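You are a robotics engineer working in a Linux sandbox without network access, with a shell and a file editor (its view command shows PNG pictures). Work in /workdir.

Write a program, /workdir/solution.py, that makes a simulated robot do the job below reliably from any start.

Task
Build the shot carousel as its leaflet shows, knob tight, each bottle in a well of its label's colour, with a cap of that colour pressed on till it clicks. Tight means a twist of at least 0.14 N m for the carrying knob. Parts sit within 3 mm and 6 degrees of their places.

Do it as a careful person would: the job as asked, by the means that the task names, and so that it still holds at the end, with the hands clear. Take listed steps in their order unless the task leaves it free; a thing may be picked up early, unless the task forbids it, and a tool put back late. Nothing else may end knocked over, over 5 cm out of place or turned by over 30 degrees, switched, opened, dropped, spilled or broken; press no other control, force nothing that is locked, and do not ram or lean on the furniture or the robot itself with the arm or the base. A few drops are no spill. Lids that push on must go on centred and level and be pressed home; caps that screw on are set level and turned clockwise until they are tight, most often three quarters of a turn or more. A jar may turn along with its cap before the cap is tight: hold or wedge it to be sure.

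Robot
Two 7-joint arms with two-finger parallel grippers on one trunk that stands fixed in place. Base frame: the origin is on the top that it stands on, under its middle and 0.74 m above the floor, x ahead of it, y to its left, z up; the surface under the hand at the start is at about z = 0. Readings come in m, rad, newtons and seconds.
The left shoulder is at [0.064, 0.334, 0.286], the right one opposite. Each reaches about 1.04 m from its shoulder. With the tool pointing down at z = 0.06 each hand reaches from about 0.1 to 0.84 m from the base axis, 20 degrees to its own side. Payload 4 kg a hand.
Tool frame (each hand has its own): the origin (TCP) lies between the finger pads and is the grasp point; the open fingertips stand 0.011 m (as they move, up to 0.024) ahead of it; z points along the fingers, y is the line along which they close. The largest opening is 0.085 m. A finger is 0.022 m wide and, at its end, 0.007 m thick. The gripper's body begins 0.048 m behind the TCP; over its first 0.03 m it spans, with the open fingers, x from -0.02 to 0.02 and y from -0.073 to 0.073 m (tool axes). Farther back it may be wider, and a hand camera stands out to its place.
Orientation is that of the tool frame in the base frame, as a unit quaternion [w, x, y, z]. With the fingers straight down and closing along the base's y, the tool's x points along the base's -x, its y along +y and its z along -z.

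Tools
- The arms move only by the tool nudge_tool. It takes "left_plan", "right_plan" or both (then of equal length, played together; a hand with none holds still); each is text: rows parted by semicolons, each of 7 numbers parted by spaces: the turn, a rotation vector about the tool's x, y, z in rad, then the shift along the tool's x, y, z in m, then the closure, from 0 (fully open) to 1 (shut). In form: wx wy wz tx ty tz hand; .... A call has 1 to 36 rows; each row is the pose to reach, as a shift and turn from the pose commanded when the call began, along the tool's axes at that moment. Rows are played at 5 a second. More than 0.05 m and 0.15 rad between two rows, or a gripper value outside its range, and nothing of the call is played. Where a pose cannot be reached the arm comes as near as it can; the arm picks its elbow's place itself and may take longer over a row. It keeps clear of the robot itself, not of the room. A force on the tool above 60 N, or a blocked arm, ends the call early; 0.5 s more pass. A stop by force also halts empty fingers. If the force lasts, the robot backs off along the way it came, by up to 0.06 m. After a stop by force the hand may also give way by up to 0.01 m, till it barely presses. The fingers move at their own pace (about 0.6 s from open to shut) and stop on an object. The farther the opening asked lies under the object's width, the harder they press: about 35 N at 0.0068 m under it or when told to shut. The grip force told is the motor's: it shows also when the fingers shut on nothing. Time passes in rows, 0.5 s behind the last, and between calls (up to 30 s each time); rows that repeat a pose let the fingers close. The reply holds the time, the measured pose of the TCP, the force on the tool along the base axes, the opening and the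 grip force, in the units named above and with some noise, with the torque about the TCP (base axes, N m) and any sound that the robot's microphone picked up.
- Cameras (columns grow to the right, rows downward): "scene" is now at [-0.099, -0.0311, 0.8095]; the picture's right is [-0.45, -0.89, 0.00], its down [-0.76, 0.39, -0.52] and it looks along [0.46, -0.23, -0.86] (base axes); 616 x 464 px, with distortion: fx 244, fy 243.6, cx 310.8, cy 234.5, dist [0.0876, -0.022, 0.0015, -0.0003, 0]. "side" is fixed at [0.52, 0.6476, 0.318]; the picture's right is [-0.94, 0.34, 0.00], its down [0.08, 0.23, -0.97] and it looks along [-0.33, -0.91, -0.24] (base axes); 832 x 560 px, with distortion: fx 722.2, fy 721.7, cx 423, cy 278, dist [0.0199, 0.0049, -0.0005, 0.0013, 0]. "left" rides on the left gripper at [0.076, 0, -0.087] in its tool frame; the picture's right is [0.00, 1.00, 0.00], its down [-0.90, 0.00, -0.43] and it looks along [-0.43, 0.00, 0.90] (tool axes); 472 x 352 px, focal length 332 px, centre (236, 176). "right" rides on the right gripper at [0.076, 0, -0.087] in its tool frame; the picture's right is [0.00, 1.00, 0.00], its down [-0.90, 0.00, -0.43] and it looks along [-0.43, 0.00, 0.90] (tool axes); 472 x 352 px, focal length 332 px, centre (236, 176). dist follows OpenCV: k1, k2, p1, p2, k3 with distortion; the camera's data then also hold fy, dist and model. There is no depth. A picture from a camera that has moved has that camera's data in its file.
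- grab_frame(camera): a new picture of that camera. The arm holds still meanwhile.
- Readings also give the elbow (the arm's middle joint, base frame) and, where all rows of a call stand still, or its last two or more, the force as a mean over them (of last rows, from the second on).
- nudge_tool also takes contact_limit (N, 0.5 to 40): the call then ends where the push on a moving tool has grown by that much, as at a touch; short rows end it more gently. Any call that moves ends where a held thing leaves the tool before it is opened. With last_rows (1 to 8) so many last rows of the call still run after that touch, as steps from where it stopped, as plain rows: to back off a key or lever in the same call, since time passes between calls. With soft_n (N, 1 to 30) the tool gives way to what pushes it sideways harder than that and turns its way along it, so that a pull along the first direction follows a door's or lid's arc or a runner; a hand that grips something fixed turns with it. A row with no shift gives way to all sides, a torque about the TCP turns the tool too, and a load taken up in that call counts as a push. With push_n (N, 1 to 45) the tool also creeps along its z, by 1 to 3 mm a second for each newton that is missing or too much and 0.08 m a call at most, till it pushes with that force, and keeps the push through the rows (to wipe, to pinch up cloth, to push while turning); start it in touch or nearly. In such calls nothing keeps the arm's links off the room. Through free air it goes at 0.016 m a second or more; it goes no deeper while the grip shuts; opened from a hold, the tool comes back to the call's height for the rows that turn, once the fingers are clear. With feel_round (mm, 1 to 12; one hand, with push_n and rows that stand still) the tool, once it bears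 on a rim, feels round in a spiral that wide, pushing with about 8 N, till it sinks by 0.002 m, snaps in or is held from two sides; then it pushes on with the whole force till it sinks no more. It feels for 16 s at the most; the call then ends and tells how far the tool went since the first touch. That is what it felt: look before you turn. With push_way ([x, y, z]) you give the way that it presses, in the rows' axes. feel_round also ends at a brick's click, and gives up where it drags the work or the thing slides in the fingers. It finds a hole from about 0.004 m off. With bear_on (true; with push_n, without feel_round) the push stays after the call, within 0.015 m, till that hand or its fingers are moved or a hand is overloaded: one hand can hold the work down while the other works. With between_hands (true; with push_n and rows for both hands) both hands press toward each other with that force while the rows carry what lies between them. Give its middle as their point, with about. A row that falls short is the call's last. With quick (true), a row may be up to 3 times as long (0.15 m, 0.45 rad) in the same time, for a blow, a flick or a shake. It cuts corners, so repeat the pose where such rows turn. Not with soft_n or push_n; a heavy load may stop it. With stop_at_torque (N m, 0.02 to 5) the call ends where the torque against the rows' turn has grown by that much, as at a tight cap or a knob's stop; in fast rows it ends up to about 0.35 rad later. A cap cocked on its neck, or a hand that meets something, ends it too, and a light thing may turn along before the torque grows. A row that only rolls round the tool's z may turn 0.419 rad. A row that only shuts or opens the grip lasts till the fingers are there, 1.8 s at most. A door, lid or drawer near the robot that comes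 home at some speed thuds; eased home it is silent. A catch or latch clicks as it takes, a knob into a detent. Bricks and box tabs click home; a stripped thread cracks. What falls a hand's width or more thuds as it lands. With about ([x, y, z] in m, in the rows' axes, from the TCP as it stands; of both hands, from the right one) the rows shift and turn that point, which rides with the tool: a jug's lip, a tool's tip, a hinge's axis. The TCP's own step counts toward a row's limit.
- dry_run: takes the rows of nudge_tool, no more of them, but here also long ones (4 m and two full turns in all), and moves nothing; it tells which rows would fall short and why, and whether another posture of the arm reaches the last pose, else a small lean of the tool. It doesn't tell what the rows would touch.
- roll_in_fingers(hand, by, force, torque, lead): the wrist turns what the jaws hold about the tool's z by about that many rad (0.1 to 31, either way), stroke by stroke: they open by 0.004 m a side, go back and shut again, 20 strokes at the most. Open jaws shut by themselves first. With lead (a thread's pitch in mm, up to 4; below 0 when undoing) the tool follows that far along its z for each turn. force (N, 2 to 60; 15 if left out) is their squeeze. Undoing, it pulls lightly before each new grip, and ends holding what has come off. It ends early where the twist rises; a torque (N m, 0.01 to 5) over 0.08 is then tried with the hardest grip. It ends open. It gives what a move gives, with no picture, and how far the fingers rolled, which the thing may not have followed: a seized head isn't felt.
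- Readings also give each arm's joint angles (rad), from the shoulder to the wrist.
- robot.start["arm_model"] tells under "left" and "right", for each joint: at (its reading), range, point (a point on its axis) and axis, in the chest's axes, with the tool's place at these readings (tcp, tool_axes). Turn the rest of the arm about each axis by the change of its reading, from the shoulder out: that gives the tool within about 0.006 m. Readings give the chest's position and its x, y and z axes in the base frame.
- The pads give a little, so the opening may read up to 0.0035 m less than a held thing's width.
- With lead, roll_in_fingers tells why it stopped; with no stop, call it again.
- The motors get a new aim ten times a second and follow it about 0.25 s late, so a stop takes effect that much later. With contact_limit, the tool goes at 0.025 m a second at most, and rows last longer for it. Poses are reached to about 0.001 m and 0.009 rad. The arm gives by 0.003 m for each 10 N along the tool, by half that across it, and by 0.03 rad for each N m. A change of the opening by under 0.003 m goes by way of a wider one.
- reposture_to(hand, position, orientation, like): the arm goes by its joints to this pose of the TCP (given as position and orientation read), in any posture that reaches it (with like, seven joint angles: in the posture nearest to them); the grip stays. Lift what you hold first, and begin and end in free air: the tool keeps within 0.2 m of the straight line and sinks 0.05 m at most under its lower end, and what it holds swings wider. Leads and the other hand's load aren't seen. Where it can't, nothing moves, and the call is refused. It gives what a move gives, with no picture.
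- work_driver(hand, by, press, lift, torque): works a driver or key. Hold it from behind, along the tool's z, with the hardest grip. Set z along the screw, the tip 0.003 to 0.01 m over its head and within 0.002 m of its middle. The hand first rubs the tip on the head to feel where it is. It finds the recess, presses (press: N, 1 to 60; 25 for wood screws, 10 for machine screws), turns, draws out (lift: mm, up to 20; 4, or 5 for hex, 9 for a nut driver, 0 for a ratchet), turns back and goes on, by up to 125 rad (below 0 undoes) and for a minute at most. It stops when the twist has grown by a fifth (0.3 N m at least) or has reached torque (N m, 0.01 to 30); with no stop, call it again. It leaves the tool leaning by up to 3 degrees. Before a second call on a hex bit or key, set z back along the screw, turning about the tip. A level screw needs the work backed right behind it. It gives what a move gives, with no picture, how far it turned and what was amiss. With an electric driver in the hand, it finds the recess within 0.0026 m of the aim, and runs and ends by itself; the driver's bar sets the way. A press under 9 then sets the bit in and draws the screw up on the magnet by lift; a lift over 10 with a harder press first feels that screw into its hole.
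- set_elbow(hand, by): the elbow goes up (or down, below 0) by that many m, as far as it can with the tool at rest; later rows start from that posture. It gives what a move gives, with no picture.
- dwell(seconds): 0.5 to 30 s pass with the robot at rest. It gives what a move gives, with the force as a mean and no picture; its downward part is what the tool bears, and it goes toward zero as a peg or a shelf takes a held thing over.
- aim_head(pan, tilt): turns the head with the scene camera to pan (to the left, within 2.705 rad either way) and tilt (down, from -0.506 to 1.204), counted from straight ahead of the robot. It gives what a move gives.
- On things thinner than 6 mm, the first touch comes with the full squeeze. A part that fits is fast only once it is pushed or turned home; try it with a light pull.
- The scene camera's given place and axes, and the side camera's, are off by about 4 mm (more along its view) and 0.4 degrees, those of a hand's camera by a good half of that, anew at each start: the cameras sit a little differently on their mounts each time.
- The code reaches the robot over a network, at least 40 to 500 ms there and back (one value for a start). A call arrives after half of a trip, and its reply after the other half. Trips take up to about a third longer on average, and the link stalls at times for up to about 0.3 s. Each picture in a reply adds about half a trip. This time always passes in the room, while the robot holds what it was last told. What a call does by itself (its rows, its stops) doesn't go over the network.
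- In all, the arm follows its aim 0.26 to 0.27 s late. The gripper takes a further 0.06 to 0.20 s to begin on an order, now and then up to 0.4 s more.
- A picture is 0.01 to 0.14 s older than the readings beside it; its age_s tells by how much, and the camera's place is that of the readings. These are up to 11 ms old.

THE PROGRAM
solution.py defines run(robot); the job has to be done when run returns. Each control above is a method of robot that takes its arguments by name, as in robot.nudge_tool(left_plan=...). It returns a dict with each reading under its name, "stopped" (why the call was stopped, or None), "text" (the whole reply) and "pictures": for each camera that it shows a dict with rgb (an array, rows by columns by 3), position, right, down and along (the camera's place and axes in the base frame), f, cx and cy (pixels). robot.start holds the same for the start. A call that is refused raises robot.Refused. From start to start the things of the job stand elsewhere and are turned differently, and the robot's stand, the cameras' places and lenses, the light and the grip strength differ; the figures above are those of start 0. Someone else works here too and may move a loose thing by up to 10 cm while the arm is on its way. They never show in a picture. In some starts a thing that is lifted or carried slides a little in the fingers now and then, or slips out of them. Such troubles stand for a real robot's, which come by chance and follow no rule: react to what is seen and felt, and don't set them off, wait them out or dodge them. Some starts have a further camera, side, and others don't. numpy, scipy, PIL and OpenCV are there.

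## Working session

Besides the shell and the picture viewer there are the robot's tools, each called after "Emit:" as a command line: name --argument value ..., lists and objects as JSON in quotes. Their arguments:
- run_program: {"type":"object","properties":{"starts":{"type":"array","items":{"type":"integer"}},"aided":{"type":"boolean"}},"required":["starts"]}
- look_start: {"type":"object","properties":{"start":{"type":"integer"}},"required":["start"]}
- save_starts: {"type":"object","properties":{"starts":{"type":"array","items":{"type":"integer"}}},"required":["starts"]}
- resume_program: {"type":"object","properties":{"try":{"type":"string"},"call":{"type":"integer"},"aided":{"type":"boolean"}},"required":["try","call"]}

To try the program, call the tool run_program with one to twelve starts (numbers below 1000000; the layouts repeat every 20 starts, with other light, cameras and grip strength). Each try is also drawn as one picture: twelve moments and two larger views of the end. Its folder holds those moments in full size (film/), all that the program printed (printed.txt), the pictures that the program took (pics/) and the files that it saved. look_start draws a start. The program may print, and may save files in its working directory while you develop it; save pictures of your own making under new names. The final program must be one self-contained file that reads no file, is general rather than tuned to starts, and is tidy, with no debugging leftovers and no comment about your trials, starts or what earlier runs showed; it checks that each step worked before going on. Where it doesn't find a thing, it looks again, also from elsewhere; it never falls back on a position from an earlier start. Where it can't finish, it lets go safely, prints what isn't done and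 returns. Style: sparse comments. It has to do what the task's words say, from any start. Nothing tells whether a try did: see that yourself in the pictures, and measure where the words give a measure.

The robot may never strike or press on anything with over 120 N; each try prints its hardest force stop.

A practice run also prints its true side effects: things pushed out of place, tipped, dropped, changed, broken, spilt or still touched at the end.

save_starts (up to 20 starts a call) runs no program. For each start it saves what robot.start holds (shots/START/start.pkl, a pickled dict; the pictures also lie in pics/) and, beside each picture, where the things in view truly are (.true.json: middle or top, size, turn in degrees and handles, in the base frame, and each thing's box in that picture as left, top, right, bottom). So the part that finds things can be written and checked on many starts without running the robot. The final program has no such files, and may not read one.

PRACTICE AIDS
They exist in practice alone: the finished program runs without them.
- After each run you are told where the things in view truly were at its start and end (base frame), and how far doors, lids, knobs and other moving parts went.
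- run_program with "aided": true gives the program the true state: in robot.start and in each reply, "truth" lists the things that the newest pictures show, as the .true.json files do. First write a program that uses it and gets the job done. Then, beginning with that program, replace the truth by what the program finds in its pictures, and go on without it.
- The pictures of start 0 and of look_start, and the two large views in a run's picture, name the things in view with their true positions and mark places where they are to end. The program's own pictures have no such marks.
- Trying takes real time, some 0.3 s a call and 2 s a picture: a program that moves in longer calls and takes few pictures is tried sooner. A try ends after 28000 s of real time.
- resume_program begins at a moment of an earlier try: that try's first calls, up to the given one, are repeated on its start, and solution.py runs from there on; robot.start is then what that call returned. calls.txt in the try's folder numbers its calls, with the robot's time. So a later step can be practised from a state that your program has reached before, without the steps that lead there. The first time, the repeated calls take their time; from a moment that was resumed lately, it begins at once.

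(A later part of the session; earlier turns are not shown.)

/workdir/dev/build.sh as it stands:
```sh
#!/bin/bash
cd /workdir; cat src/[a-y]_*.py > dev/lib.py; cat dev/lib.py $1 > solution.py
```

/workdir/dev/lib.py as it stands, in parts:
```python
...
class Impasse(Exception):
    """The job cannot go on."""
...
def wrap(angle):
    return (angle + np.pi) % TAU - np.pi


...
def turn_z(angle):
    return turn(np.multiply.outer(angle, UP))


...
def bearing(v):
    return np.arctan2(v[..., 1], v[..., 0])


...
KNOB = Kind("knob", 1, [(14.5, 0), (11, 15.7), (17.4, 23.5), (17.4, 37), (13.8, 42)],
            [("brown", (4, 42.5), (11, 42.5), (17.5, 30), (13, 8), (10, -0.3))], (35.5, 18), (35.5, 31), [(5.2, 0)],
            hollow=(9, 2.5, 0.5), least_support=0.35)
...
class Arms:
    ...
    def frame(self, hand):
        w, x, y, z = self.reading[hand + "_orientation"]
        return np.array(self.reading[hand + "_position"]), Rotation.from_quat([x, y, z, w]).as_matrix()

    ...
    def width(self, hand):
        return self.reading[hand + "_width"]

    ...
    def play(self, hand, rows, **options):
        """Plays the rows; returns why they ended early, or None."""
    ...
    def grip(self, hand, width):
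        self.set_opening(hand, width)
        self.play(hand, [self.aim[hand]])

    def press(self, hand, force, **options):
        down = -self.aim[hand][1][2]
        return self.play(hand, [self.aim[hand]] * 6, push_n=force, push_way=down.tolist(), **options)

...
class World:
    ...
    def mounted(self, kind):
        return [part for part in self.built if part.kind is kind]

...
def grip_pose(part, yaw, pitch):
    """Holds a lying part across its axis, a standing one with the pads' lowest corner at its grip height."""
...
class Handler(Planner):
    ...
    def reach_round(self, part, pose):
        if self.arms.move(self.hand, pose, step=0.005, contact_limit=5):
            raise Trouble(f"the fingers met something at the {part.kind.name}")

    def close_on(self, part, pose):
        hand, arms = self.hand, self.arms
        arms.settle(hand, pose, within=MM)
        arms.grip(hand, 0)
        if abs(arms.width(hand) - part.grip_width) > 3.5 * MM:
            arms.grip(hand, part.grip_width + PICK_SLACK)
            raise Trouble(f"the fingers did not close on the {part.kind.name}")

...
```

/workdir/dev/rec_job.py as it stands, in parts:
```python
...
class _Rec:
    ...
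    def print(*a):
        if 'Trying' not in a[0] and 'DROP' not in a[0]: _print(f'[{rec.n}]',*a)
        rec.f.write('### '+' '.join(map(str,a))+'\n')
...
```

View /tmp/m.png

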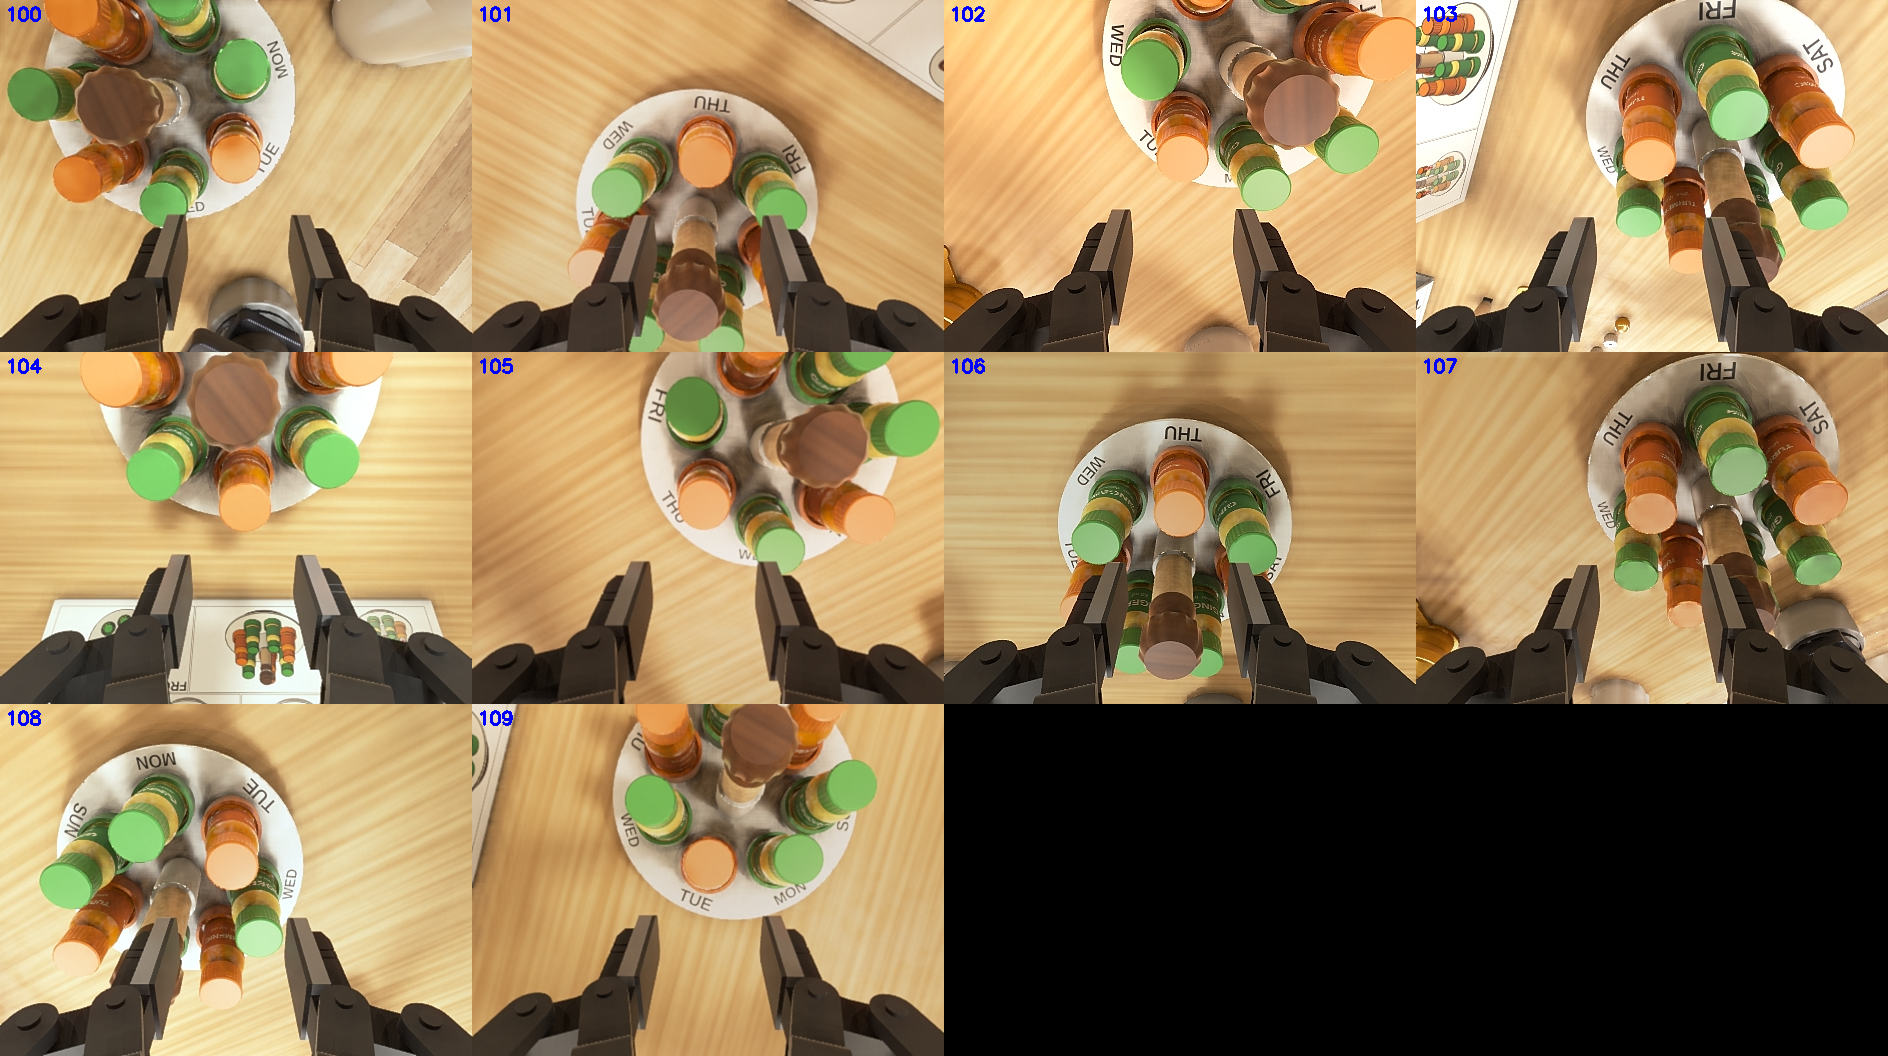

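```bash
cd /workdir && dev/lg 029_start100 452 475 170; echo; dev/lg 029_start105 486 505 170; echo; grep 'tighten_knob' runs/029_start106/log.txt | tail -14 | cut -c1-200; echo;  for s in runs/022_* runs/023_*; do echo $s; grep 'twist' $s/log.txt | grep -i 'torque' | tail -3 | cut -c1-200; tail -5 $s/printed.txt | cut -c1-300; done
```

```text
453 run/advance/step/picture PIC held=None
455 pick/make_sure/approach/travel t871 r [518.7, -432.7, 117.7] E[310, -307] F[0.6, 0.5, -0.3] Tz-0.03 w47.2  
457 pick/make_sure/approach/picture PIC held=None
458 step/pick/reach_round/move t878 r [519.2, -431.7, 28.7] E[358, -315] F[0.2, -0.8, 0.1] Tz0.0 w47.2  
459 pick/close_on/settle/move t879 r [518.9, -432.6, 28.8] E[361, -313] F[-0.2, 0.5, -0.4] Tz-0.01 w47.2  
460 pick/close_on/settle/move t880 r [519.9, -434.2, 28.9] E[358, -316] F[0.5, 0.0, -0.1] Tz0.01 w47.2  
461 step/pick/close_on/grip t881 r [519.7, -434.1, 28.7] E[358, -316] F[-0.1, -0.9, -0.4] Tz0.0 w0.0  
462 step/pick/close_on/grip t882 r [519.7, -434.1, 28.6] E[358, -316] F[-0.3, 0.0, 0.4] Tz0.0 w47.0  
### Trying again: the fingers did not close on the green cap.
463 advance/get_clear/withdraw/move t884 r [519.0, -433.9, 117.3] E[310, -307] F[0.0, 0.5, -0.2] Tz-0.05 w47.0  
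465 advance/find_carousel/view_of/travel t888 r [178.5, -166.8, 327.3] E[10, -456] F[-1.0, 0.7, 0.0] Tz0.0 w47.0  
466 advance/find_carousel/view_of/grip t890 r [178.6, -167.1, 327.3] E[10, -456] F[-0.4, 0.0, 0.3] Tz0.0 w85.1  
468 advance/find_carousel/view_of/picture PIC held=None
470 step/clear_doubts/view_of/travel t896 r [538.3, -362.9, 253.9] E[252, -271] F[0.0, 0.4, -0.5] Tz0.0 w85.1  
472 step/clear_doubts/view_of/picture PIC held=None
474 pick/make_sure/approach/travel t902 r [449.5, -417.5, 118.7] E[267, -282] F[-0.4, -0.3, 0.6] Tz0.0 w47.3  

486 approach/change_to/park/reposture t840 r [372.9, -298.5, 439.7] E[66, -336] F[0.0, -0.1, -0.3] Tz0.0 w40.9  
488 pick/make_sure/approach/travel t845 l [193.6, -115.0, 122.9] E[194, 131] F[0.3, -0.9, 0.9] Tz0.01 w47.1  
489 make_sure/approach/travel/move t846 l [193.8, -114.9, 123.3] E[194, 131] F[0.1, 0.1, -0.6] Tz0.0 w47.1  
491 pick/make_sure/approach/picture PIC held=None
492 step/pick/reach_round/move t852 l [192.4, -111.2, 26.6] E[213, 80] F[-0.1, 0.0, 0.0] Tz0.02 w47.1  
493 pick/close_on/settle/move t853 l [192.5, -111.3, 28.2] E[209, 79] F[-0.1, -0.4, -0.5] Tz-0.01 w47.1  
494 step/pick/close_on/grip t854 l [192.5, -111.2, 28.0] E[212, 75] F[0.2, 0.4, 1.1] Tz-0.02 w0.0  
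495 step/pick/close_on/grip t856 l [192.5, -111.2, 28.0] E[212, 75] F[0.0, 0.3, 0.0] Tz0.0 w46.4  
### Trying again: the fingers did not close on the orange cap.
496 advance/get_clear/withdraw/move t858 l [193.0, -110.8, 119.6] E[198, 130] F[0.3, 0.4, 0.0] Tz-0.01 w46.8  
498 advance/find_carousel/view_of/travel t861 l [347.3, 70.1, 323.8] E[87, 321] F[0.1, -0.6, 0.2] Tz0.02 w46.8  
499 advance/find_carousel/view_of/grip t862 l [347.2, 70.0, 323.6] E[87, 321] F[0.1, 0.4, -0.2] Tz0.02 w85.0  
501 advance/find_carousel/view_of/picture PIC held=None
503 step/clear_doubts/view_of/travel t868 l [255.7, -77.6, 252.9] E[170, 210] F[0.6, 0.2, -1.1] Tz-0.01 w85.0  
505 step/clear_doubts/view_of/picture PIC held=None

233 tighten_knob/close_on/settle/move t454 r [298.8, 50.9, 176.0] E[416, -244] F[0.1, 0.3, -0.3] Tz0.0 w51.0  
234 tighten_knob/close_on/settle/move t455 r [298.4, 51.8, 177.1] E[414, -240] F[0.2, 0.8, 0.5] Tz-0.02 w51.0  
235 step/tighten_knob/close_on/grip t457 r [298.3, 51.3, 177.3] E[414, -240] F[-0.9, -1.9, 0.6] Tz0.01 w35.1  
236 advance/step/tighten_knob/twist t460 r [298.9, 52.0, 177.0] E[349, -245] F[-0.9, 0.4, 0.4] Tz-0.11 w35.1  stopped in row 15 (right hand): the torque grew by the amount asked
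237 advance/step/tighten_knob/grip t462 r [298.9, 52.0, 176.9] E[350, -246] F[-0.2, -0.2, 0.7] Tz-0.03 w51.6  
238 advance/step/tighten_knob/twist t464 r [299.1, 50.8, 177.0] E[416, -242] F[-0.3, -0.2, -0.3] Tz0.0 w51.6  
239 tighten_knob/close_on/settle/move t465 r [299.4, 50.2, 178.1] E[410, -244] F[0.2, -0.7, -0.1] Tz0.03 w51.6  
240 tighten_knob/close_on/settle/move t466 r [298.2, 51.2, 178.1] E[412, -240] F[0.9, 0.1, 0.6] Tz0.01 w51.6  
241 step/tighten_knob/close_on/grip t467 r [298.3, 51.2, 178.4] E[412, -240] F[-0.4, 0.2, 0.5] Tz-0.05 w35.6  
242 advance/step/tighten_knob/press t469 r [298.3, 51.2, 178.3] E[409, -243] F[-0.4, -0.6, 5.3] Tz0.03 w35.6  
243 advance/step/tighten_knob/twist t476 r [298.3, 51.4, 178.2] E[402, -245] F[0.0, 0.5, 0.6] Tz-0.02 w35.6  stopped in row 18 (right hand): the torque grew by the amount asked
244 advance/step/tighten_knob/grip t477 r [298.3, 51.3, 178.2] E[402, -245] F[-0.4, -0.1, 0.4] Tz0.0 w51.0  
245 step/tighten_knob/withdraw/move t479 r [297.6, 51.3, 268.1] E[372, -254] F[0.1, 0.3, 0.3] Tz0.01 w51.0  
247 advance/step/tighten_knob/picture PIC held=None

runs/022_start38
58 run/advance/tighten_knob/twist t386 r [358.2, -153.2, 176.7] E[254, -396] F[0.3, 0.1, 0.6] Tz0.03 w36.0  stopped in row 23 (right hand): the torque grew by the amount asked
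63 run/advance/tighten_knob/twist t400 r [358.7, -152.7, 175.9] E[390, -468] F[0.4, 0.3, 0.1] Tz-0.15 w34.7  stopped in row 21 (right hand): the torque grew by the amount asked
[67] turned 37.99866016452689
[86] undo -0.26 -0.21 -0.21 -0.25 -0.19 -0.16 -0.16 -0.13 -0.08 -0.1 -0.09 -0.03 -0.01 -0.01 -0.02 -0.04
[87] Stopping: test.
[91] Not done: 4 x ginger bottle not in place; 3 x turmeric bottle not in place; 4 x green cap not in place; 3 x orange cap not in place.
real 444 cpu 3
runs/023_start37
59 run/advance/tighten_knob/twist t395 r [311.9, -32.4, 176.7] E[342, -326] F[0.0, 0.3, 0.4] Tz-0.09 w35.6  stopped in row 18 (right hand): the torque grew by the amount asked
64 run/advance/tighten_knob/twist t408 r [311.6, -32.9, 177.1] E[421, -329] F[0.1, 0.2, -0.3] Tz-0.25 w35.7  stopped in row 20 (right hand): the torque grew by the amount asked
[68] turned 37.46306155811385
[87] undo -0.24 -0.22 -0.26 -0.24 -0.17 -0.16 -0.12 -0.14 -0.13 -0.08 -0.06 -0.05 -0.02 -0.01 -0.05 -0.01
[88] Stopping: test.
[92] Not done: 4 x ginger bottle not in place; 3 x turmeric bottle not in place; 4 x green cap not in place; 3 x orange cap not in place.
real 359 cpu 3
```

```bash
cd /workdir && cat src/e_arms.py; tail -60 runs/023_start37/solution.py | head -5; grep -n "undo" -B14 -A6 runs/023_start37/solution.py | cut -c1-220; grep '^243' runs/029_start106/log.txt; grep -n 'stop_at_torque.: 0.26\|stop_at_torque=0.26' runs/029_start106/calls.txt | cut -c1-300; sed -n 280,290p runs/029_start106/calls.txt | cut -c1-200
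```

```text
# ---------------------------------------------------------------- motion

def eased(length):
    """Fractions of a way that is so many full-speed rows long, with a soft start and end."""
    count = 1
    while True:
        i = np.arange(count)
        speed = np.minimum.reduce([np.ones(count), 0.35 * (i + 1), 0.2 + 0.35 * i[::-1]])
        if speed.sum() >= length:
            return np.cumsum(speed) / speed.sum()
        count += 1


def timed(poses, step):
    """Rows (position, axes) along the poses."""
    p = np.array([q.p for q in poses])
    angles = np.c_[np.unwrap([q.yaw for q in poses]), [q.pitch for q in poses]]
    along = np.r_[0, np.cumsum(np.maximum(norm(np.diff(p, axis=0)) / step, norm(np.diff(angles, axis=0)) / 0.135) + 1e-9)]
    rows = np.array([np.interp(eased(along[-1]) * along[-1], along, v) for v in np.c_[p, angles].T]).T
    return [(row[:3], tool_axes(*row[3:])) for row in rows]


class Arms:
    """Sends poses in the base frame to the robot and keeps its newest readings."""

    def __init__(self, robot):
        self.robot = robot
        self.reading = robot.start
        self.aim = {hand: self.frame(hand) for hand in HANDS}
        self.closure = {hand: 0.0 for hand in HANDS}
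        self.heard = ""

    def frame(self, hand):
        w, x, y, z = self.reading[hand + "_orientation"]
        return np.array(self.reading[hand + "_position"]), Rotation.from_quat([x, y, z, w]).as_matrix()

    def pose(self, hand):
        p, axes = self.aim[hand]
        return Pose(p, np.arctan2(-axes[0, 1], axes[1, 1]), np.arctan2(-axes[2, 0], -axes[2, 2]))

    def width(self, hand):
        return self.reading[hand + "_width"]

    def joints(self, hand):
        return np.array(self.reading[hand + "_joint angles"])

    def force(self, hand):
        return np.array(self.reading[hand + "_force"])

    def call(self, control, **arguments):
        self.reading = getattr(self.robot, control)(**arguments)
        self.heard += " " + str(self.reading.get("heard") or "")
        return self.reading["stopped"]

    def plan(self, hand, rows):
        p, axes = self.aim[hand]
        lines, last = [], np.zeros(3)
        for q, r in rows:
            short = Rotation.from_matrix(axes.T @ r).as_rotvec()
            last = min((short + n * TAU * unit(short) for n in (0, -1, 1)), key=lambda v: norm(v - last))
            lines.append(" ".join(f"{v:.5f}" for v in [*last, *(q - p) @ axes, self.closure[hand]]))
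        return {hand + "_plan": "; ".join(lines)}

    def play(self, hand, rows, **options):
        """Plays the rows; returns why they ended early, or None."""
        for first in range(0, len(rows), 36):
            chunk = rows[first:first + 36]
            stopped = self.call("nudge_tool", **self.plan(hand, chunk), **options)
            p, axes = self.frame(hand)
            strayed = norm(p - chunk[-1][0]) > 0.005 or np.linalg.norm(axes - chunk[-1][1]) > 0.03
            self.aim[hand] = (p, axes) if stopped or strayed or "push_n" in options else chunk[-1]
            if stopped:
                return stopped
        return None

    def follow(self, hand, legs, step=0.045, **options):
        return self.play(hand, [row for leg in legs for row in timed(leg, step)], **options)

    def move(self, hand, pose, step=0.035, **options):
        return self.follow(hand, [[self.pose(hand), pose]], step, **options)

    def settle(self, hand, pose, within=0.6 * MM):
        """Goes to a nearby pose and trims what the joints' friction leaves over."""
        trim = np.zeros(3)
        for attempt in range(5):
            error = self.frame(hand)[0] - pose.p
            aimed = self.pose(hand)
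            if norm(error * [1, 1, 0.5]) < within and abs(wrap(aimed.yaw - pose.yaw)) + abs(aimed.pitch - pose.pitch) < 0.005:
                return
            if attempt or norm(aimed.p - pose.p) < 0.3 * MM:
                trim -= np.clip(0.6 * error, -1.5 * MM, 1.5 * MM)
            self.move(hand, pose.shifted(trim), step=0.02)

    def set_opening(self, hand, width):
        """Takes effect with the next move."""
        self.closure[hand] = float(np.clip(1 - width / OPEN, 0, 1))

    def grip(self, hand, width):
        self.set_opening(hand, width)
        self.play(hand, [self.aim[hand]])

    def press(self, hand, force, **options):
        down = -self.aim[hand][1][2]
        return self.play(hand, [self.aim[hand]] * 6, push_n=force, push_way=down.tolist(), **options)

    def twist(self, hand, angle, rate, **options):
        """Rolls the tool clockwise, at most by rate in a row. Returns whether a torque stopped it."""
        p, axes = self.aim[hand]
        return "torque" in str(self.play(hand, [(p, axes @ turn_z(angle * f)) for f in eased(abs(angle) / rate)], **options))

    def would_reach(self, hand, legs):
        poses = [q for leg in legs for q in leg[1:-1:3] + [leg[-1]]]
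        poses = [poses[i] for i in np.unique(np.linspace(0, len(poses) - 1, 36).round().astype(int))]
        return "would fall short" not in self.robot.dry_run(**self.plan(hand, [(q.p, q.axes) for q in poses]))["text"]

    def reposture(self, hand, pose, joints):
        x, y, z, w = Rotation.from_matrix(pose.axes).as_quat().tolist()
        try:
            stopped = self.call("reposture_to", hand=hand, position=pose.p.tolist(), orientation=[w, x, y, z], like=joints.tolist())
        except self.robot.Refused:
            return False
        self.aim[hand] = self.frame(hand)
        if stopped:
            raise Trouble(f"the {hand} hand was stopped on its way")
        return True



# resume with the state that the earlier try had at its last picture before the call
_Builder=Builder
class Builder(_Builder):
    def measure_room(b):
1807-        import glob,os,pickle,json
1808-        n=os.getcwd().split('_start')[1]; t=b.robot.start['t']; run=json.load(open('/tmp/resume.json'))[n]
1809-        R=[pickle.load(open(f,'rb')) for f in sorted(glob.glob(f'/workdir/runs/{run}_start{n}/g*.pkl'))]
1810-        r=[r for r in R if r['t']<=t+1.0][-1]; s=r['state']; KN={k.name:k for k in KINDS}; P=lambda t:t and Part(KN[t[0]],t[1],t[2])
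1811-        b.space.room=Room(**s['room']); w=b.world; w.mounts=s['mounts']; w.loose={P(t):n for t,n in s['loose']}; w.built=[P(t) for t in s['built']]
1812-        b.held=P(s['held']); b.origin=P(s.get('origin')); b.hand=list(r['pictures'])[0]
1813-        b.knob_turned,b.knob_tight=s.get('knob') or ((38,True) if len(w.built)>5 else (2.0*len(w.mounted(KNOB)),False))
1814-        b.arms.closure=s.get('closure') or {h:float(np.clip(1-b.arms.width(h)/OPEN,0,1)) for h in HANDS}
1815-        print('resumed at',s['where'])
1816-    def advance(b):
1817-        arms=b.arms; b.tighten_knob(); h=b.hand; (knob,)=b.world.mounted(KNOB); print('turned',b.knob_turned)
1818-        pose=grip_pose(knob,arms.pose(h).yaw,0.0); b.reach_round(knob,pose); b.close_on(knob,pose); arms.press(h,6); out=[]
1819-        for i in range(16):
1820-            p,axes=arms.aim[h]; arms.play(h,[(p,axes@turn_z(-0.04))]*2); out.append(arms.reading[h+'_wrist_torque'][2])
1821:        print('undo',*out); arms.grip(h,0.05); raise Impasse('test')
1822-
1823-
1824-import pickle as _pk,time as _tm,sys as _sys
1825-class _Rec:
1826-    def __init__(s,robot):
1827-        s._r=robot; s.start=robot.start; s.Refused=robot.Refused; s.last=robot.start; s.n=0; s.f=open('log.txt','w')
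243 advance/step/tighten_knob/twist t476 r [298.3, 51.4, 178.2] E[402, -245] F[0.0, 0.5, 0.6] Tz-0.02 w35.6  stopped in row 18 (right hand): the torque grew by the amount asked
280 540.6 s nudge_tool
281 541.5 s nudge_tool
282 542.4 s nudge_tool
283 545.0 s nudge_tool
284 546.4 s nudge_tool
285 548.3 s nudge_tool
286 549.5 s dwell
287 549.6 s grab_frame
288 550.9 s dry_run
289 554.4 s nudge_tool
290 556.8 s reposture_to
```

```bash
cd /workdir && cat > dev/undo_job.py <<'E'


# measures the torque that undoes the knob, then stops
_Builder=Builder
class Builder(_Builder):
    def tighten_knob(b):
        arms=b.arms; tw=arms.twist; notes=[]
        def twist(hand,angle,rate,**o):
            r0=bearing(arms.frame(hand)[1][:,0]); s=tw(hand,angle,rate,**o)
            if s: notes.append((round(float(wrap(r0-bearing(arms.frame(hand)[1][:,0]))),2),arms.reading[hand+'_wrist_torque'][2],arms.reading[hand+'_finger_force'],arms.width(hand)))
            return s
        arms.twist=twist
        super().tighten_knob(); h=b.hand; (knob,)=b.world.mounted(KNOB); print('turned',round(b.knob_turned,2),notes)
        pose=grip_pose(knob,arms.pose(h).yaw,0.0); b.reach_round(knob,pose); b.close_on(knob,pose); arms.press(h,8); out=[]
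        for i in range(12):
            p,axes=arms.aim[h]; arms.play(h,[(p,axes@turn_z(-0.04))]*2); out.append(arms.reading[h+'_wrist_torque'][2])
        print('undo',*out); arms.grip(h,0.05); raise Impasse('test')
E
dev/build.sh "dev/undo_job.py dev/rec_job.py"
```

```text
(no output)
```

Emit:
run_program --starts '[106,101,90,91,92,93,94,95]' --aided true

```text
start 106: the program ran to its end; ended at 523 s after 273 calls; force stops 0; side effects: none; picture: runs/030_start106/film.png
truly, at the start (base frame, m): carousel foot middle [0.299, 0.051, 0.075], turned -95.0 degrees; bearing ring middle [0.477, 0.193, 0.006], turned -103.0 degrees; day turntable middle [0.296, 0.284, 0.027], turned -104.0 degrees; ginger shot bottle middle [0.146, 0.081, 0.042], turned 66.0 degrees; turmeric shot bottle middle [0.366, -0.188, 0.042], turned 34.0 degrees; ginger shot bottle middle [0.233, -0.32, 0.042], turned -115.0 degrees; turmeric shot bottle middle [0.412, -0.121, 0.042], turned -15.0 degrees; ginger shot bottle middle [0.491, -0.05, 0.042], turned 155.0 degrees; turmeric shot bottle middle [0.596, -0.258, 0.042], turned -113.0 degrees; ginger shot bottle middle [0.251, -0.191, 0.042], turned 54.0 degrees; column sleeve middle [0.444, 0.02, 0.025], turned 173.0 degrees; green shot cap middle [0.28, -0.069, 0.009], turned 80.0 degrees; orange shot cap middle [0.17, -0.33, 0.009], turned -113.0 degrees; green shot cap middle [0.392, -0.342, 0.009], turned -41.0 degrees; orange shot cap middle [0.216, -0.093, 0.009], turned -77.0 degrees; green shot cap middle [0.114, -0.025, 0.009], turned -159.0 degrees
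truly, at the end (base frame, m): carousel foot middle [0.299, 0.051, 0.075], turned -96.0 degrees; bearing ring middle [0.298, 0.051, 0.026], turned -154.0 degrees; day turntable middle [0.299, 0.052, 0.059], turned -120.0 degrees; ginger shot bottle middle [0.146, 0.081, 0.042], turned 66.0 degrees; turmeric shot bottle middle [0.366, -0.188, 0.042], turned 34.0 degrees; ginger shot bottle middle [0.233, -0.32, 0.042], turned -115.0 degrees; turmeric shot bottle middle [0.412, -0.121, 0.042], turned -15.0 degrees; ginger shot bottle middle [0.491, -0.05, 0.042], turned 155.0 degrees; turmeric shot bottle middle [0.596, -0.258, 0.042], turned -113.0 degrees; ginger shot bottle middle [0.251, -0.191, 0.042], turned 54.0 degrees; column sleeve middle [0.298, 0.052, 0.111], turned -173.0 degrees; green shot cap middle [0.141, -0.187, 0.009], turned 65.0 degrees; orange shot cap middle [0.17, -0.33, 0.009], turned -113.0 degrees; green shot cap middle [0.392, -0.342, 0.009], turned -41.0 degrees; orange shot cap middle [0.216, -0.093, 0.009], turned -77.0 degrees; green shot cap middle [0.114, -0.025, 0.009], turned -159.0 degrees
[253] turned 37.74 [(1.41, -0.14, 22.8, 0.0346), (0.32, -0.02, 22.7, 0.0359)]
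[268] undo -0.27 -0.22 -0.2 -0.23 -0.18 -0.16 -0.11 -0.11 -0.07 -0.09 -0.08 -0.08
[269] Stopping: test.
[273] Not done: 4 x ginger bottle not in place; 3 x turmeric bottle not in place; 4 x green cap not in place; 3 x orange cap not in place.
real 731 cpu 27

start 101: the program ran to its end; ended at 574 s after 278 calls; force stops 0; side effects: none; picture: runs/030_start101/film.png
truly, at the start (base frame, m): carousel foot middle [0.299, 0.115, 0.075], turned -86.0 degrees; bearing ring middle [0.436, 0.169, 0.006], turned -80.0 degrees; day turntable middle [0.244, 0.337, 0.027], turned -81.0 degrees; ginger shot bottle middle [0.127, 0.097, 0.042], turned 143.0 degrees; turmeric shot bottle middle [0.115, -0.07, 0.042], turned 89.0 degrees; ginger shot bottle middle [0.28, -0.139, 0.042], turned -79.0 degrees; turmeric shot bottle middle [0.326, -0.013, 0.042], turned 80.0 degrees; ginger shot bottle middle [0.442, -0.27, 0.042], turned 31.0 degrees; turmeric shot bottle middle [0.521, -0.19, 0.042], turned 45.0 degrees; ginger shot bottle middle [0.32, -0.323, 0.042], turned -90.0 degrees; column sleeve middle [0.447, -0.182, 0.025], turned 141.0 degrees; green shot cap middle [0.131, -0.169, 0.009], turned 114.0 degrees; orange shot cap middle [0.361, -0.1, 0.009], turned -173.0 degrees; green shot cap middle [0.211, -0.142, 0.009], turned 35.0 degrees; orange shot cap middle [0.17, 0.014, 0.009], turned 57.0 degrees; green shot cap middle [0.235, -0.057, 0.009], turned 30.0 degrees
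truly, at the end (base frame, m): carousel foot middle [0.299, 0.115, 0.075], turned -86.0 degrees; bearing ring middle [0.3, 0.115, 0.026], turned -113.0 degrees; day turntable middle [0.299, 0.115, 0.059], turned -94.0 degrees; ginger shot bottle middle [0.127, 0.097, 0.042], turned 143.0 degrees; turmeric shot bottle middle [0.115, -0.07, 0.042], turned 89.0 degrees; ginger shot bottle middle [0.28, -0.139, 0.042], turned -79.0 degrees; turmeric shot bottle middle [0.198, -0.272, 0.042], turned -177.0 degrees; ginger shot bottle middle [0.442, -0.27, 0.042], turned 31.0 degrees; turmeric shot bottle middle [0.521, -0.19, 0.042], turned 45.0 degrees; ginger shot bottle middle [0.32, -0.323, 0.042], turned -90.0 degrees; column sleeve middle [0.299, 0.115, 0.111], turned 170.0 degrees; green shot cap middle [0.131, -0.169, 0.009], turned 114.0 degrees; orange shot cap middle [0.361, -0.1, 0.009], turned -173.0 degrees; green shot cap middle [0.211, -0.142, 0.009], turned 35.0 degrees; orange shot cap middle [0.17, 0.014, 0.009], turned 57.0 degrees; green shot cap middle [0.235, -0.057, 0.009], turned 30.0 degrees
[258] turned 37.77 [(2.33, -0.03, 36.0, 0.0346), (0.34, -0.16, 36.7, 0.0358)]
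[273] undo -0.23 -0.2 -0.22 -0.21 -0.2 -0.19 -0.17 -0.15 -0.11 -0.14 -0.04 -0.03
[274] Stopping: test.
[278] Not done: 4 x ginger bottle not in place; 3 x turmeric bottle not in place; 4 x green cap not in place; 3 x orange cap not in place.
real 778 cpu 31

start 90: the program ran to its end; ended at 503 s after 271 calls; force stops 0; side effects: none; picture: runs/030_start90/film.png
truly, at the start (base frame, m): carousel foot middle [0.325, 0.037, 0.075], turned -88.0 degrees; bearing ring middle [0.434, 0.236, 0.006], turned -1.0 degrees; day turntable middle [0.263, 0.275, 0.027], turned -79.0 degrees; ginger shot bottle middle [0.333, -0.383, 0.042], turned -12.0 degrees; turmeric shot bottle middle [0.129, -0.178, 0.042], turned 83.0 degrees; ginger shot bottle middle [0.556, -0.207, 0.042], turned 90.0 degrees; turmeric shot bottle middle [0.382, -0.31, 0.042], turned -8.0 degrees; ginger shot bottle middle [0.447, -0.088, 0.042], turned -98.0 degrees; turmeric shot bottle middle [0.287, -0.09, 0.042], turned 175.0 degrees; ginger shot bottle middle [0.505, -0.063, 0.042], turned 167.0 degrees; column sleeve middle [0.444, 0.095, 0.025], turned 98.0 degrees; green shot cap middle [0.046, -0.177, 0.009], turned 169.0 degrees; orange shot cap middle [0.208, -0.039, 0.009], turned 13.0 degrees; green shot cap middle [0.355, -0.087, 0.009], turned -130.0 degrees; orange shot cap middle [0.445, -0.156, 0.009], turned 98.0 degrees; green shot cap middle [0.241, -0.153, 0.009], turned 26.0 degrees
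truly, at the end (base frame, m): carousel foot middle [0.325, 0.038, 0.075], turned -88.0 degrees; bearing ring middle [0.324, 0.038, 0.026], turned -46.0 degrees; day turntable middle [0.324, 0.037, 0.059], turned -93.0 degrees; ginger shot bottle middle [0.333, -0.383, 0.042], turned -12.0 degrees; turmeric shot bottle middle [0.129, -0.178, 0.042], turned 83.0 degrees; ginger shot bottle middle [0.556, -0.207, 0.042], turned 90.0 degrees; turmeric shot bottle middle [0.382, -0.31, 0.042], turned -8.0 degrees; ginger shot bottle middle [0.447, -0.088, 0.042], turned -98.0 degrees; turmeric shot bottle middle [0.287, -0.09, 0.042], turned 175.0 degrees; ginger shot bottle middle [0.505, -0.063, 0.042], turned 167.0 degrees; column sleeve middle [0.325, 0.038, 0.111], turned 117.0 degrees; green shot cap middle [0.046, -0.177, 0.009], turned 169.0 degrees; orange shot cap middle [0.208, -0.039, 0.009], turned 13.0 degrees; green shot cap middle [0.199, -0.252, 0.009], turned -161.0 degrees; orange shot cap middle [0.445, -0.156, 0.009], turned 98.0 degrees; green shot cap middle [0.241, -0.153, 0.009], turned 26.0 degrees
[250] turned 38.11 [(2.53, -0.11, 19.4, 0.0359), (0.58, -0.01, 17.7, 0.035)]
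[266] undo -0.29 -0.24 -0.28 -0.21 -0.19 -0.18 -0.14 -0.14 -0.14 -0.09 -0.04 -0.05
[267] Stopping: test.
[271] Not done: 4 x ginger bottle not in place; 3 x turmeric bottle not in place; 4 x green cap not in place; 3 x orange cap not in place.
real 759 cpu 29

start 91: the program ran to its end; ended at 448 s after 248 calls; force stops 0; side effects: none; picture: runs/030_start91/film.png
truly, at the start (base frame, m): carousel foot middle [0.34, 0.06, 0.075], turned -90.0 degrees; bearing ring middle [0.471, 0.112, 0.006], turned 42.0 degrees; day turntable middle [0.326, 0.288, 0.027], turned -93.0 degrees; ginger shot bottle middle [0.259, -0.233, 0.042], turned -114.0 degrees; turmeric shot bottle middle [0.37, -0.073, 0.042], turned 14.0 degrees; ginger shot bottle middle [0.086, 0.03, 0.042], turned -108.0 degrees; turmeric shot bottle middle [0.183, -0.272, 0.042], turned -2.0 degrees; ginger shot bottle middle [0.344, -0.175, 0.042], turned 86.0 degrees; turmeric shot bottle middle [0.142, -0.055, 0.042], turned 101.0 degrees; ginger shot bottle middle [0.561, -0.195, 0.042], turned -62.0 degrees; column sleeve middle [0.145, 0.098, 0.025], turned -153.0 degrees; green shot cap middle [0.453, -0.099, 0.009], turned 45.0 degrees; orange shot cap middle [0.17, -0.147, 0.009], turned 159.0 degrees; green shot cap middle [0.463, -0.246, 0.009], turned -153.0 degrees; orange shot cap middle [0.152, -0.328, 0.009], turned -3.0 degrees; green shot cap middle [0.216, -0.04, 0.009], turned -151.0 degrees
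truly, at the end (base frame, m): carousel foot middle [0.34, 0.06, 0.075], turned -90.0 degrees; bearing ring middle [0.34, 0.06, 0.026], turned 25.0 degrees; day turntable middle [0.341, 0.06, 0.059], turned -138.0 degrees; ginger shot bottle middle [0.259, -0.233, 0.042], turned -114.0 degrees; turmeric shot bottle middle [0.37, -0.073, 0.042], turned 14.0 degrees; ginger shot bottle middle [0.086, 0.03, 0.042], turned -108.0 degrees; turmeric shot bottle middle [0.183, -0.272, 0.042], turned -2.0 degrees; ginger shot bottle middle [0.344, -0.175, 0.042], turned 86.0 degrees; turmeric shot bottle middle [0.142, -0.055, 0.042], turned 101.0 degrees; ginger shot bottle middle [0.561, -0.195, 0.042], turned -62.0 degrees; column sleeve middle [0.34, 0.06, 0.111], turned 176.0 degrees; green shot cap middle [0.453, -0.099, 0.009], turned 45.0 degrees; orange shot cap middle [0.17, -0.147, 0.009], turned 159.0 degrees; green shot cap middle [0.463, -0.246, 0.009], turned -153.0 degrees; orange shot cap middle [0.152, -0.328, 0.009], turned -3.0 degrees; green shot cap middle [0.216, -0.04, 0.009], turned -151.0 degrees
[228] turned 37.84 [(2.23, -0.14, 24.9, 0.0356), (0.4, -0.08, 25.0, 0.035)]
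[243] undo -0.23 -0.25 -0.24 -0.22 -0.19 -0.19 -0.18 -0.17 -0.14 -0.12 -0.05 -0.07
[244] Stopping: test.
[248] Not done: 4 x ginger bottle not in place; 3 x turmeric bottle not in place; 4 x green cap not in place; 3 x orange cap not in place.
real 682 cpu 25

start 92: the program ran to its end; ended at 513 s after 282 calls; force stops 0; side effects: none; picture: runs/030_start92/film.png
truly, at the start (base frame, m): carousel foot middle [0.328, 0.063, 0.075], turned -89.0 degrees; bearing ring middle [0.497, 0.032, 0.006], turned 173.0 degrees; day turntable middle [0.32, 0.279, 0.027], turned 81.0 degrees; ginger shot bottle middle [0.06, -0.122, 0.042], turned -74.0 degrees; turmeric shot bottle middle [0.175, -0.095, 0.042], turned 157.0 degrees; ginger shot bottle middle [0.181, -0.303, 0.042], turned -81.0 degrees; turmeric shot bottle middle [0.297, -0.057, 0.042], turned 40.0 degrees; ginger shot bottle middle [0.508, -0.18, 0.042], turned 163.0 degrees; turmeric shot bottle middle [0.267, -0.226, 0.042], turned -67.0 degrees; ginger shot bottle middle [0.33, -0.146, 0.042], turned -29.0 degrees; column sleeve middle [0.506, 0.218, 0.025], turned -64.0 degrees; green shot cap middle [0.371, -0.278, 0.009], turned 69.0 degrees; orange shot cap middle [0.18, -0.233, 0.009], turned 59.0 degrees; green shot cap middle [0.207, -0.035, 0.009], turned -43.0 degrees; orange shot cap middle [0.335, -0.216, 0.009], turned -40.0 degrees; green shot cap middle [0.442, -0.112, 0.009], turned -115.0 degrees
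truly, at the end (base frame, m): carousel foot middle [0.329, 0.063, 0.075], turned -89.0 degrees; bearing ring middle [0.328, 0.063, 0.026], turned 161.0 degrees; day turntable middle [0.328, 0.063, 0.059], turned 37.0 degrees; ginger shot bottle middle [0.06, -0.122, 0.042], turned -74.0 degrees; turmeric shot bottle middle [0.175, -0.095, 0.042], turned 157.0 degrees; ginger shot bottle middle [0.181, -0.303, 0.042], turned -81.0 degrees; turmeric shot bottle middle [0.26, -0.115, 0.042], turned 25.0 degrees; ginger shot bottle middle [0.508, -0.18, 0.042], turned 163.0 degrees; turmeric shot bottle middle [0.267, -0.226, 0.042], turned -67.0 degrees; ginger shot bottle middle [0.33, -0.146, 0.042], turned -29.0 degrees; column sleeve middle [0.329, 0.064, 0.111], turned -94.0 degrees; green shot cap middle [0.371, -0.278, 0.009], turned 69.0 degrees; orange shot cap middle [0.18, -0.233, 0.009], turned 59.0 degrees; green shot cap middle [0.207, -0.035, 0.009], turned -43.0 degrees; orange shot cap middle [0.335, -0.216, 0.009], turned -40.0 degrees; green shot cap middle [0.442, -0.112, 0.009], turned -115.0 degrees
[262] turned 37.72 [(1.98, -0.06, 32.5, 0.0354), (0.34, -0.11, 32.2, 0.0348)]
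[277] undo -0.22 -0.21 -0.25 -0.23 -0.2 -0.16 -0.17 -0.17 -0.11 -0.12 -0.05 -0.09
[278] Stopping: test.
[282] Not done: 4 x ginger bottle not in place; 3 x turmeric bottle not in place; 4 x green cap not in place; 3 x orange cap not in place.
real 759 cpu 32

start 93: the program ran to its end; ended at 520 s after 292 calls; force stops 0; side effects: none; picture: runs/030_start93/film.png
truly, at the start (base frame, m): carousel foot middle [0.325, -0.003, 0.075], turned -89.0 degrees; bearing ring middle [0.475, 0.135, 0.006], turned -90.0 degrees; day turntable middle [0.317, 0.236, 0.027], turned -95.0 degrees; ginger shot bottle middle [0.509, -0.252, 0.042], turned 151.0 degrees; turmeric shot bottle middle [0.452, -0.051, 0.042], turned 40.0 degrees; ginger shot bottle middle [0.303, -0.287, 0.042], turned 89.0 degrees; turmeric shot bottle middle [0.253, -0.175, 0.042], turned -88.0 degrees; ginger shot bottle middle [0.164, -0.019, 0.042], turned 19.0 degrees; turmeric shot bottle middle [0.342, -0.162, 0.042], turned -9.0 degrees; ginger shot bottle middle [0.428, -0.227, 0.042], turned 115.0 degrees; column sleeve middle [0.206, 0.041, 0.025], turned -125.0 degrees; green shot cap middle [0.104, -0.121, 0.009], turned -92.0 degrees; orange shot cap middle [0.243, -0.33, 0.009], turned -4.0 degrees; green shot cap middle [0.344, -0.342, 0.009], turned 70.0 degrees; orange shot cap middle [0.4, -0.16, 0.009], turned 123.0 degrees; green shot cap middle [0.159, -0.242, 0.009], turned 6.0 degrees
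truly, at the end (base frame, m): carousel foot middle [0.29, -0.072, 0.075], turned -91.0 degrees; bearing ring middle [0.29, -0.072, 0.026], turned -135.0 degrees; day turntable middle [0.29, -0.071, 0.059], turned -109.0 degrees; ginger shot bottle middle [0.509, -0.252, 0.042], turned 151.0 degrees; turmeric shot bottle middle [0.452, -0.051, 0.042], turned 40.0 degrees; ginger shot bottle middle [0.303, -0.287, 0.042], turned 89.0 degrees; turmeric shot bottle middle [0.3, -0.431, 0.042], turned -148.0 degrees; ginger shot bottle middle [0.164, -0.019, 0.042], turned 19.0 degrees; turmeric shot bottle middle [0.422, -0.41, 0.042], turned -54.0 degrees; ginger shot bottle middle [0.428, -0.227, 0.042], turned 115.0 degrees; column sleeve middle [0.29, -0.071, 0.111], turned -154.0 degrees; green shot cap middle [0.104, -0.121, 0.009], turned -92.0 degrees; orange shot cap middle [0.243, -0.33, 0.009], turned -4.0 degrees; green shot cap middle [0.344, -0.342, 0.009], turned 70.0 degrees; orange shot cap middle [0.4, -0.16, 0.009], turned 123.0 degrees; green shot cap middle [0.159, -0.242, 0.009], turned 6.0 degrees
[272] turned 38.09 [(2.19, -0.08, 38.9, 0.0352), (0.5, 0.02, 37.2, 0.0346)]
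[287] undo -0.23 -0.23 -0.24 -0.23 -0.17 -0.19 -0.21 -0.16 -0.13 -0.11 -0.06 -0.05
[288] Stopping: test.
[292] Not done: 4 x ginger bottle not in place; 3 x turmeric bottle not in place; 4 x green cap not in place; 3 x orange cap not in place.
real 784 cpu 35

start 94: the program ran to its end; ended at 572 s after 269 calls; force stops 0; side effects: none; picture: runs/030_start94/film.png
truly, at the start (base frame, m): carousel foot middle [0.297, 0.098, 0.075], turned -91.0 degrees; bearing ring middle [0.444, 0.278, 0.006], turned -111.0 degrees; day turntable middle [0.235, 0.338, 0.027], turned -3.0 degrees; ginger shot bottle middle [0.182, -0.033, 0.042], turned 53.0 degrees; turmeric shot bottle middle [0.289, -0.021, 0.042], turned 100.0 degrees; ginger shot bottle middle [0.227, -0.287, 0.042], turned 161.0 degrees; turmeric shot bottle middle [0.206, -0.105, 0.042], turned -13.0 degrees; ginger shot bottle middle [0.412, -0.079, 0.042], turned 86.0 degrees; turmeric shot bottle middle [0.355, -0.287, 0.042], turned -4.0 degrees; ginger shot bottle middle [0.151, -0.31, 0.042], turned -154.0 degrees; column sleeve middle [0.453, 0.138, 0.025], turned 139.0 degrees; green shot cap middle [0.124, -0.228, 0.009], turned -72.0 degrees; orange shot cap middle [0.079, -0.066, 0.009], turned -83.0 degrees; green shot cap middle [0.163, 0.061, 0.009], turned 162.0 degrees; orange shot cap middle [0.132, -0.152, 0.009], turned 149.0 degrees; green shot cap middle [0.453, 0.021, 0.009], turned 107.0 degrees
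truly, at the end (base frame, m): carousel foot middle [0.297, 0.099, 0.075], turned -91.0 degrees; bearing ring middle [0.298, 0.099, 0.026], turned -153.0 degrees; day turntable middle [0.297, 0.1, 0.059], turned -18.0 degrees; ginger shot bottle middle [0.182, -0.033, 0.042], turned 53.0 degrees; turmeric shot bottle middle [0.2, -0.199, 0.042], turned 70.0 degrees; ginger shot bottle middle [0.227, -0.287, 0.042], turned 161.0 degrees; turmeric shot bottle middle [0.206, -0.105, 0.042], turned -13.0 degrees; ginger shot bottle middle [0.412, -0.079, 0.042], turned 86.0 degrees; turmeric shot bottle middle [0.355, -0.287, 0.042], turned -4.0 degrees; ginger shot bottle middle [0.151, -0.31, 0.042], turned -154.0 degrees; column sleeve middle [0.298, 0.099, 0.111], turned 154.0 degrees; green shot cap middle [0.124, -0.228, 0.009], turned -72.0 degrees; orange shot cap middle [0.079, -0.066, 0.009], turned -83.0 degrees; green shot cap middle [0.163, 0.061, 0.009], turned 162.0 degrees; orange shot cap middle [0.132, -0.152, 0.009], turned 149.0 degrees; green shot cap middle [0.453, 0.021, 0.009], turned 107.0 degrees
[249] turned 37.76 [(2.35, -0.1, 37.4, 0.0353), (0.32, -0.13, 37.9, 0.0353)]
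[264] undo -0.24 -0.26 -0.26 -0.18 -0.2 -0.15 -0.15 -0.09 -0.09 -0.04 -0.02 -0.03
[265] Stopping: test.
[269] Not done: 4 x ginger bottle not in place; 3 x turmeric bottle not in place; 4 x green cap not in place; 3 x orange cap not in place.
real 776 cpu 31

start 95: the program ran to its end; ended at 511 s after 274 calls; force stops 0; side effects: none; picture: runs/030_start95/film.png
truly, at the start (base frame, m): carousel foot middle [0.34, -0.34, 0.075], turned -90.0 degrees; bearing ring middle [0.49, -0.296, 0.006], turned -109.0 degrees; day turntable middle [0.305, -0.116, 0.027], turned 8.0 degrees; ginger shot bottle middle [0.255, -0.61, 0.042], turned 85.0 degrees; turmeric shot bottle middle [0.457, -0.538, 0.042], turned 79.0 degrees; ginger shot bottle middle [0.493, -0.609, 0.042], turned -122.0 degrees; turmeric shot bottle middle [0.117, -0.482, 0.042], turned 122.0 degrees; ginger shot bottle middle [0.198, -0.371, 0.042], turned 69.0 degrees; turmeric shot bottle middle [0.183, -0.579, 0.042], turned 60.0 degrees; ginger shot bottle middle [0.28, -0.706, 0.042], turned 175.0 degrees; column sleeve middle [0.473, -0.369, 0.025], turned 29.0 degrees; green shot cap middle [0.239, -0.455, 0.009], turned -145.0 degrees; orange shot cap middle [0.433, -0.644, 0.009], turned -81.0 degrees; green shot cap middle [0.329, -0.626, 0.009], turned -44.0 degrees; orange shot cap middle [0.175, -0.498, 0.009], turned -171.0 degrees; green shot cap middle [0.092, -0.623, 0.009], turned -12.0 degrees
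truly, at the end (base frame, m): carousel foot middle [0.34, -0.34, 0.075], turned -90.0 degrees; bearing ring middle [0.341, -0.34, 0.026], turned -120.0 degrees; day turntable middle [0.341, -0.341, 0.059], turned -36.0 degrees; ginger shot bottle middle [0.255, -0.61, 0.042], turned 85.0 degrees; turmeric shot bottle middle [0.457, -0.538, 0.042], turned 79.0 degrees; ginger shot bottle middle [0.493, -0.609, 0.042], turned -122.0 degrees; turmeric shot bottle middle [0.117, -0.482, 0.042], turned 122.0 degrees; ginger shot bottle middle [0.198, -0.371, 0.042], turned 69.0 degrees; turmeric shot bottle middle [0.183, -0.579, 0.042], turned 60.0 degrees; ginger shot bottle middle [0.28, -0.706, 0.042], turned 175.0 degrees; column sleeve middle [0.34, -0.34, 0.111], turned 18.0 degrees; green shot cap middle [0.239, -0.455, 0.009], turned -145.0 degrees; orange shot cap middle [0.433, -0.644, 0.009], turned -81.0 degrees; green shot cap middle [0.329, -0.626, 0.009], turned -44.0 degrees; orange shot cap middle [0.175, -0.498, 0.009], turned -171.0 degrees; green shot cap middle [0.092, -0.623, 0.009], turned -12.0 degrees
[254] turned 37.71 [(2.49, -0.12, 33.6, 0.0356), (0.33, -0.08, 33.4, 0.0358)]
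[269] undo -0.24 -0.26 -0.22 -0.21 -0.17 -0.15 -0.15 -0.16 -0.1 -0.11 -0.07 0.01
[270] Stopping: test.
[274] Not done: 4 x ginger bottle not in place; 3 x turmeric bottle not in place; 4 x green cap not in place; 3 x orange cap not in place.
real 713 cpu 33
```

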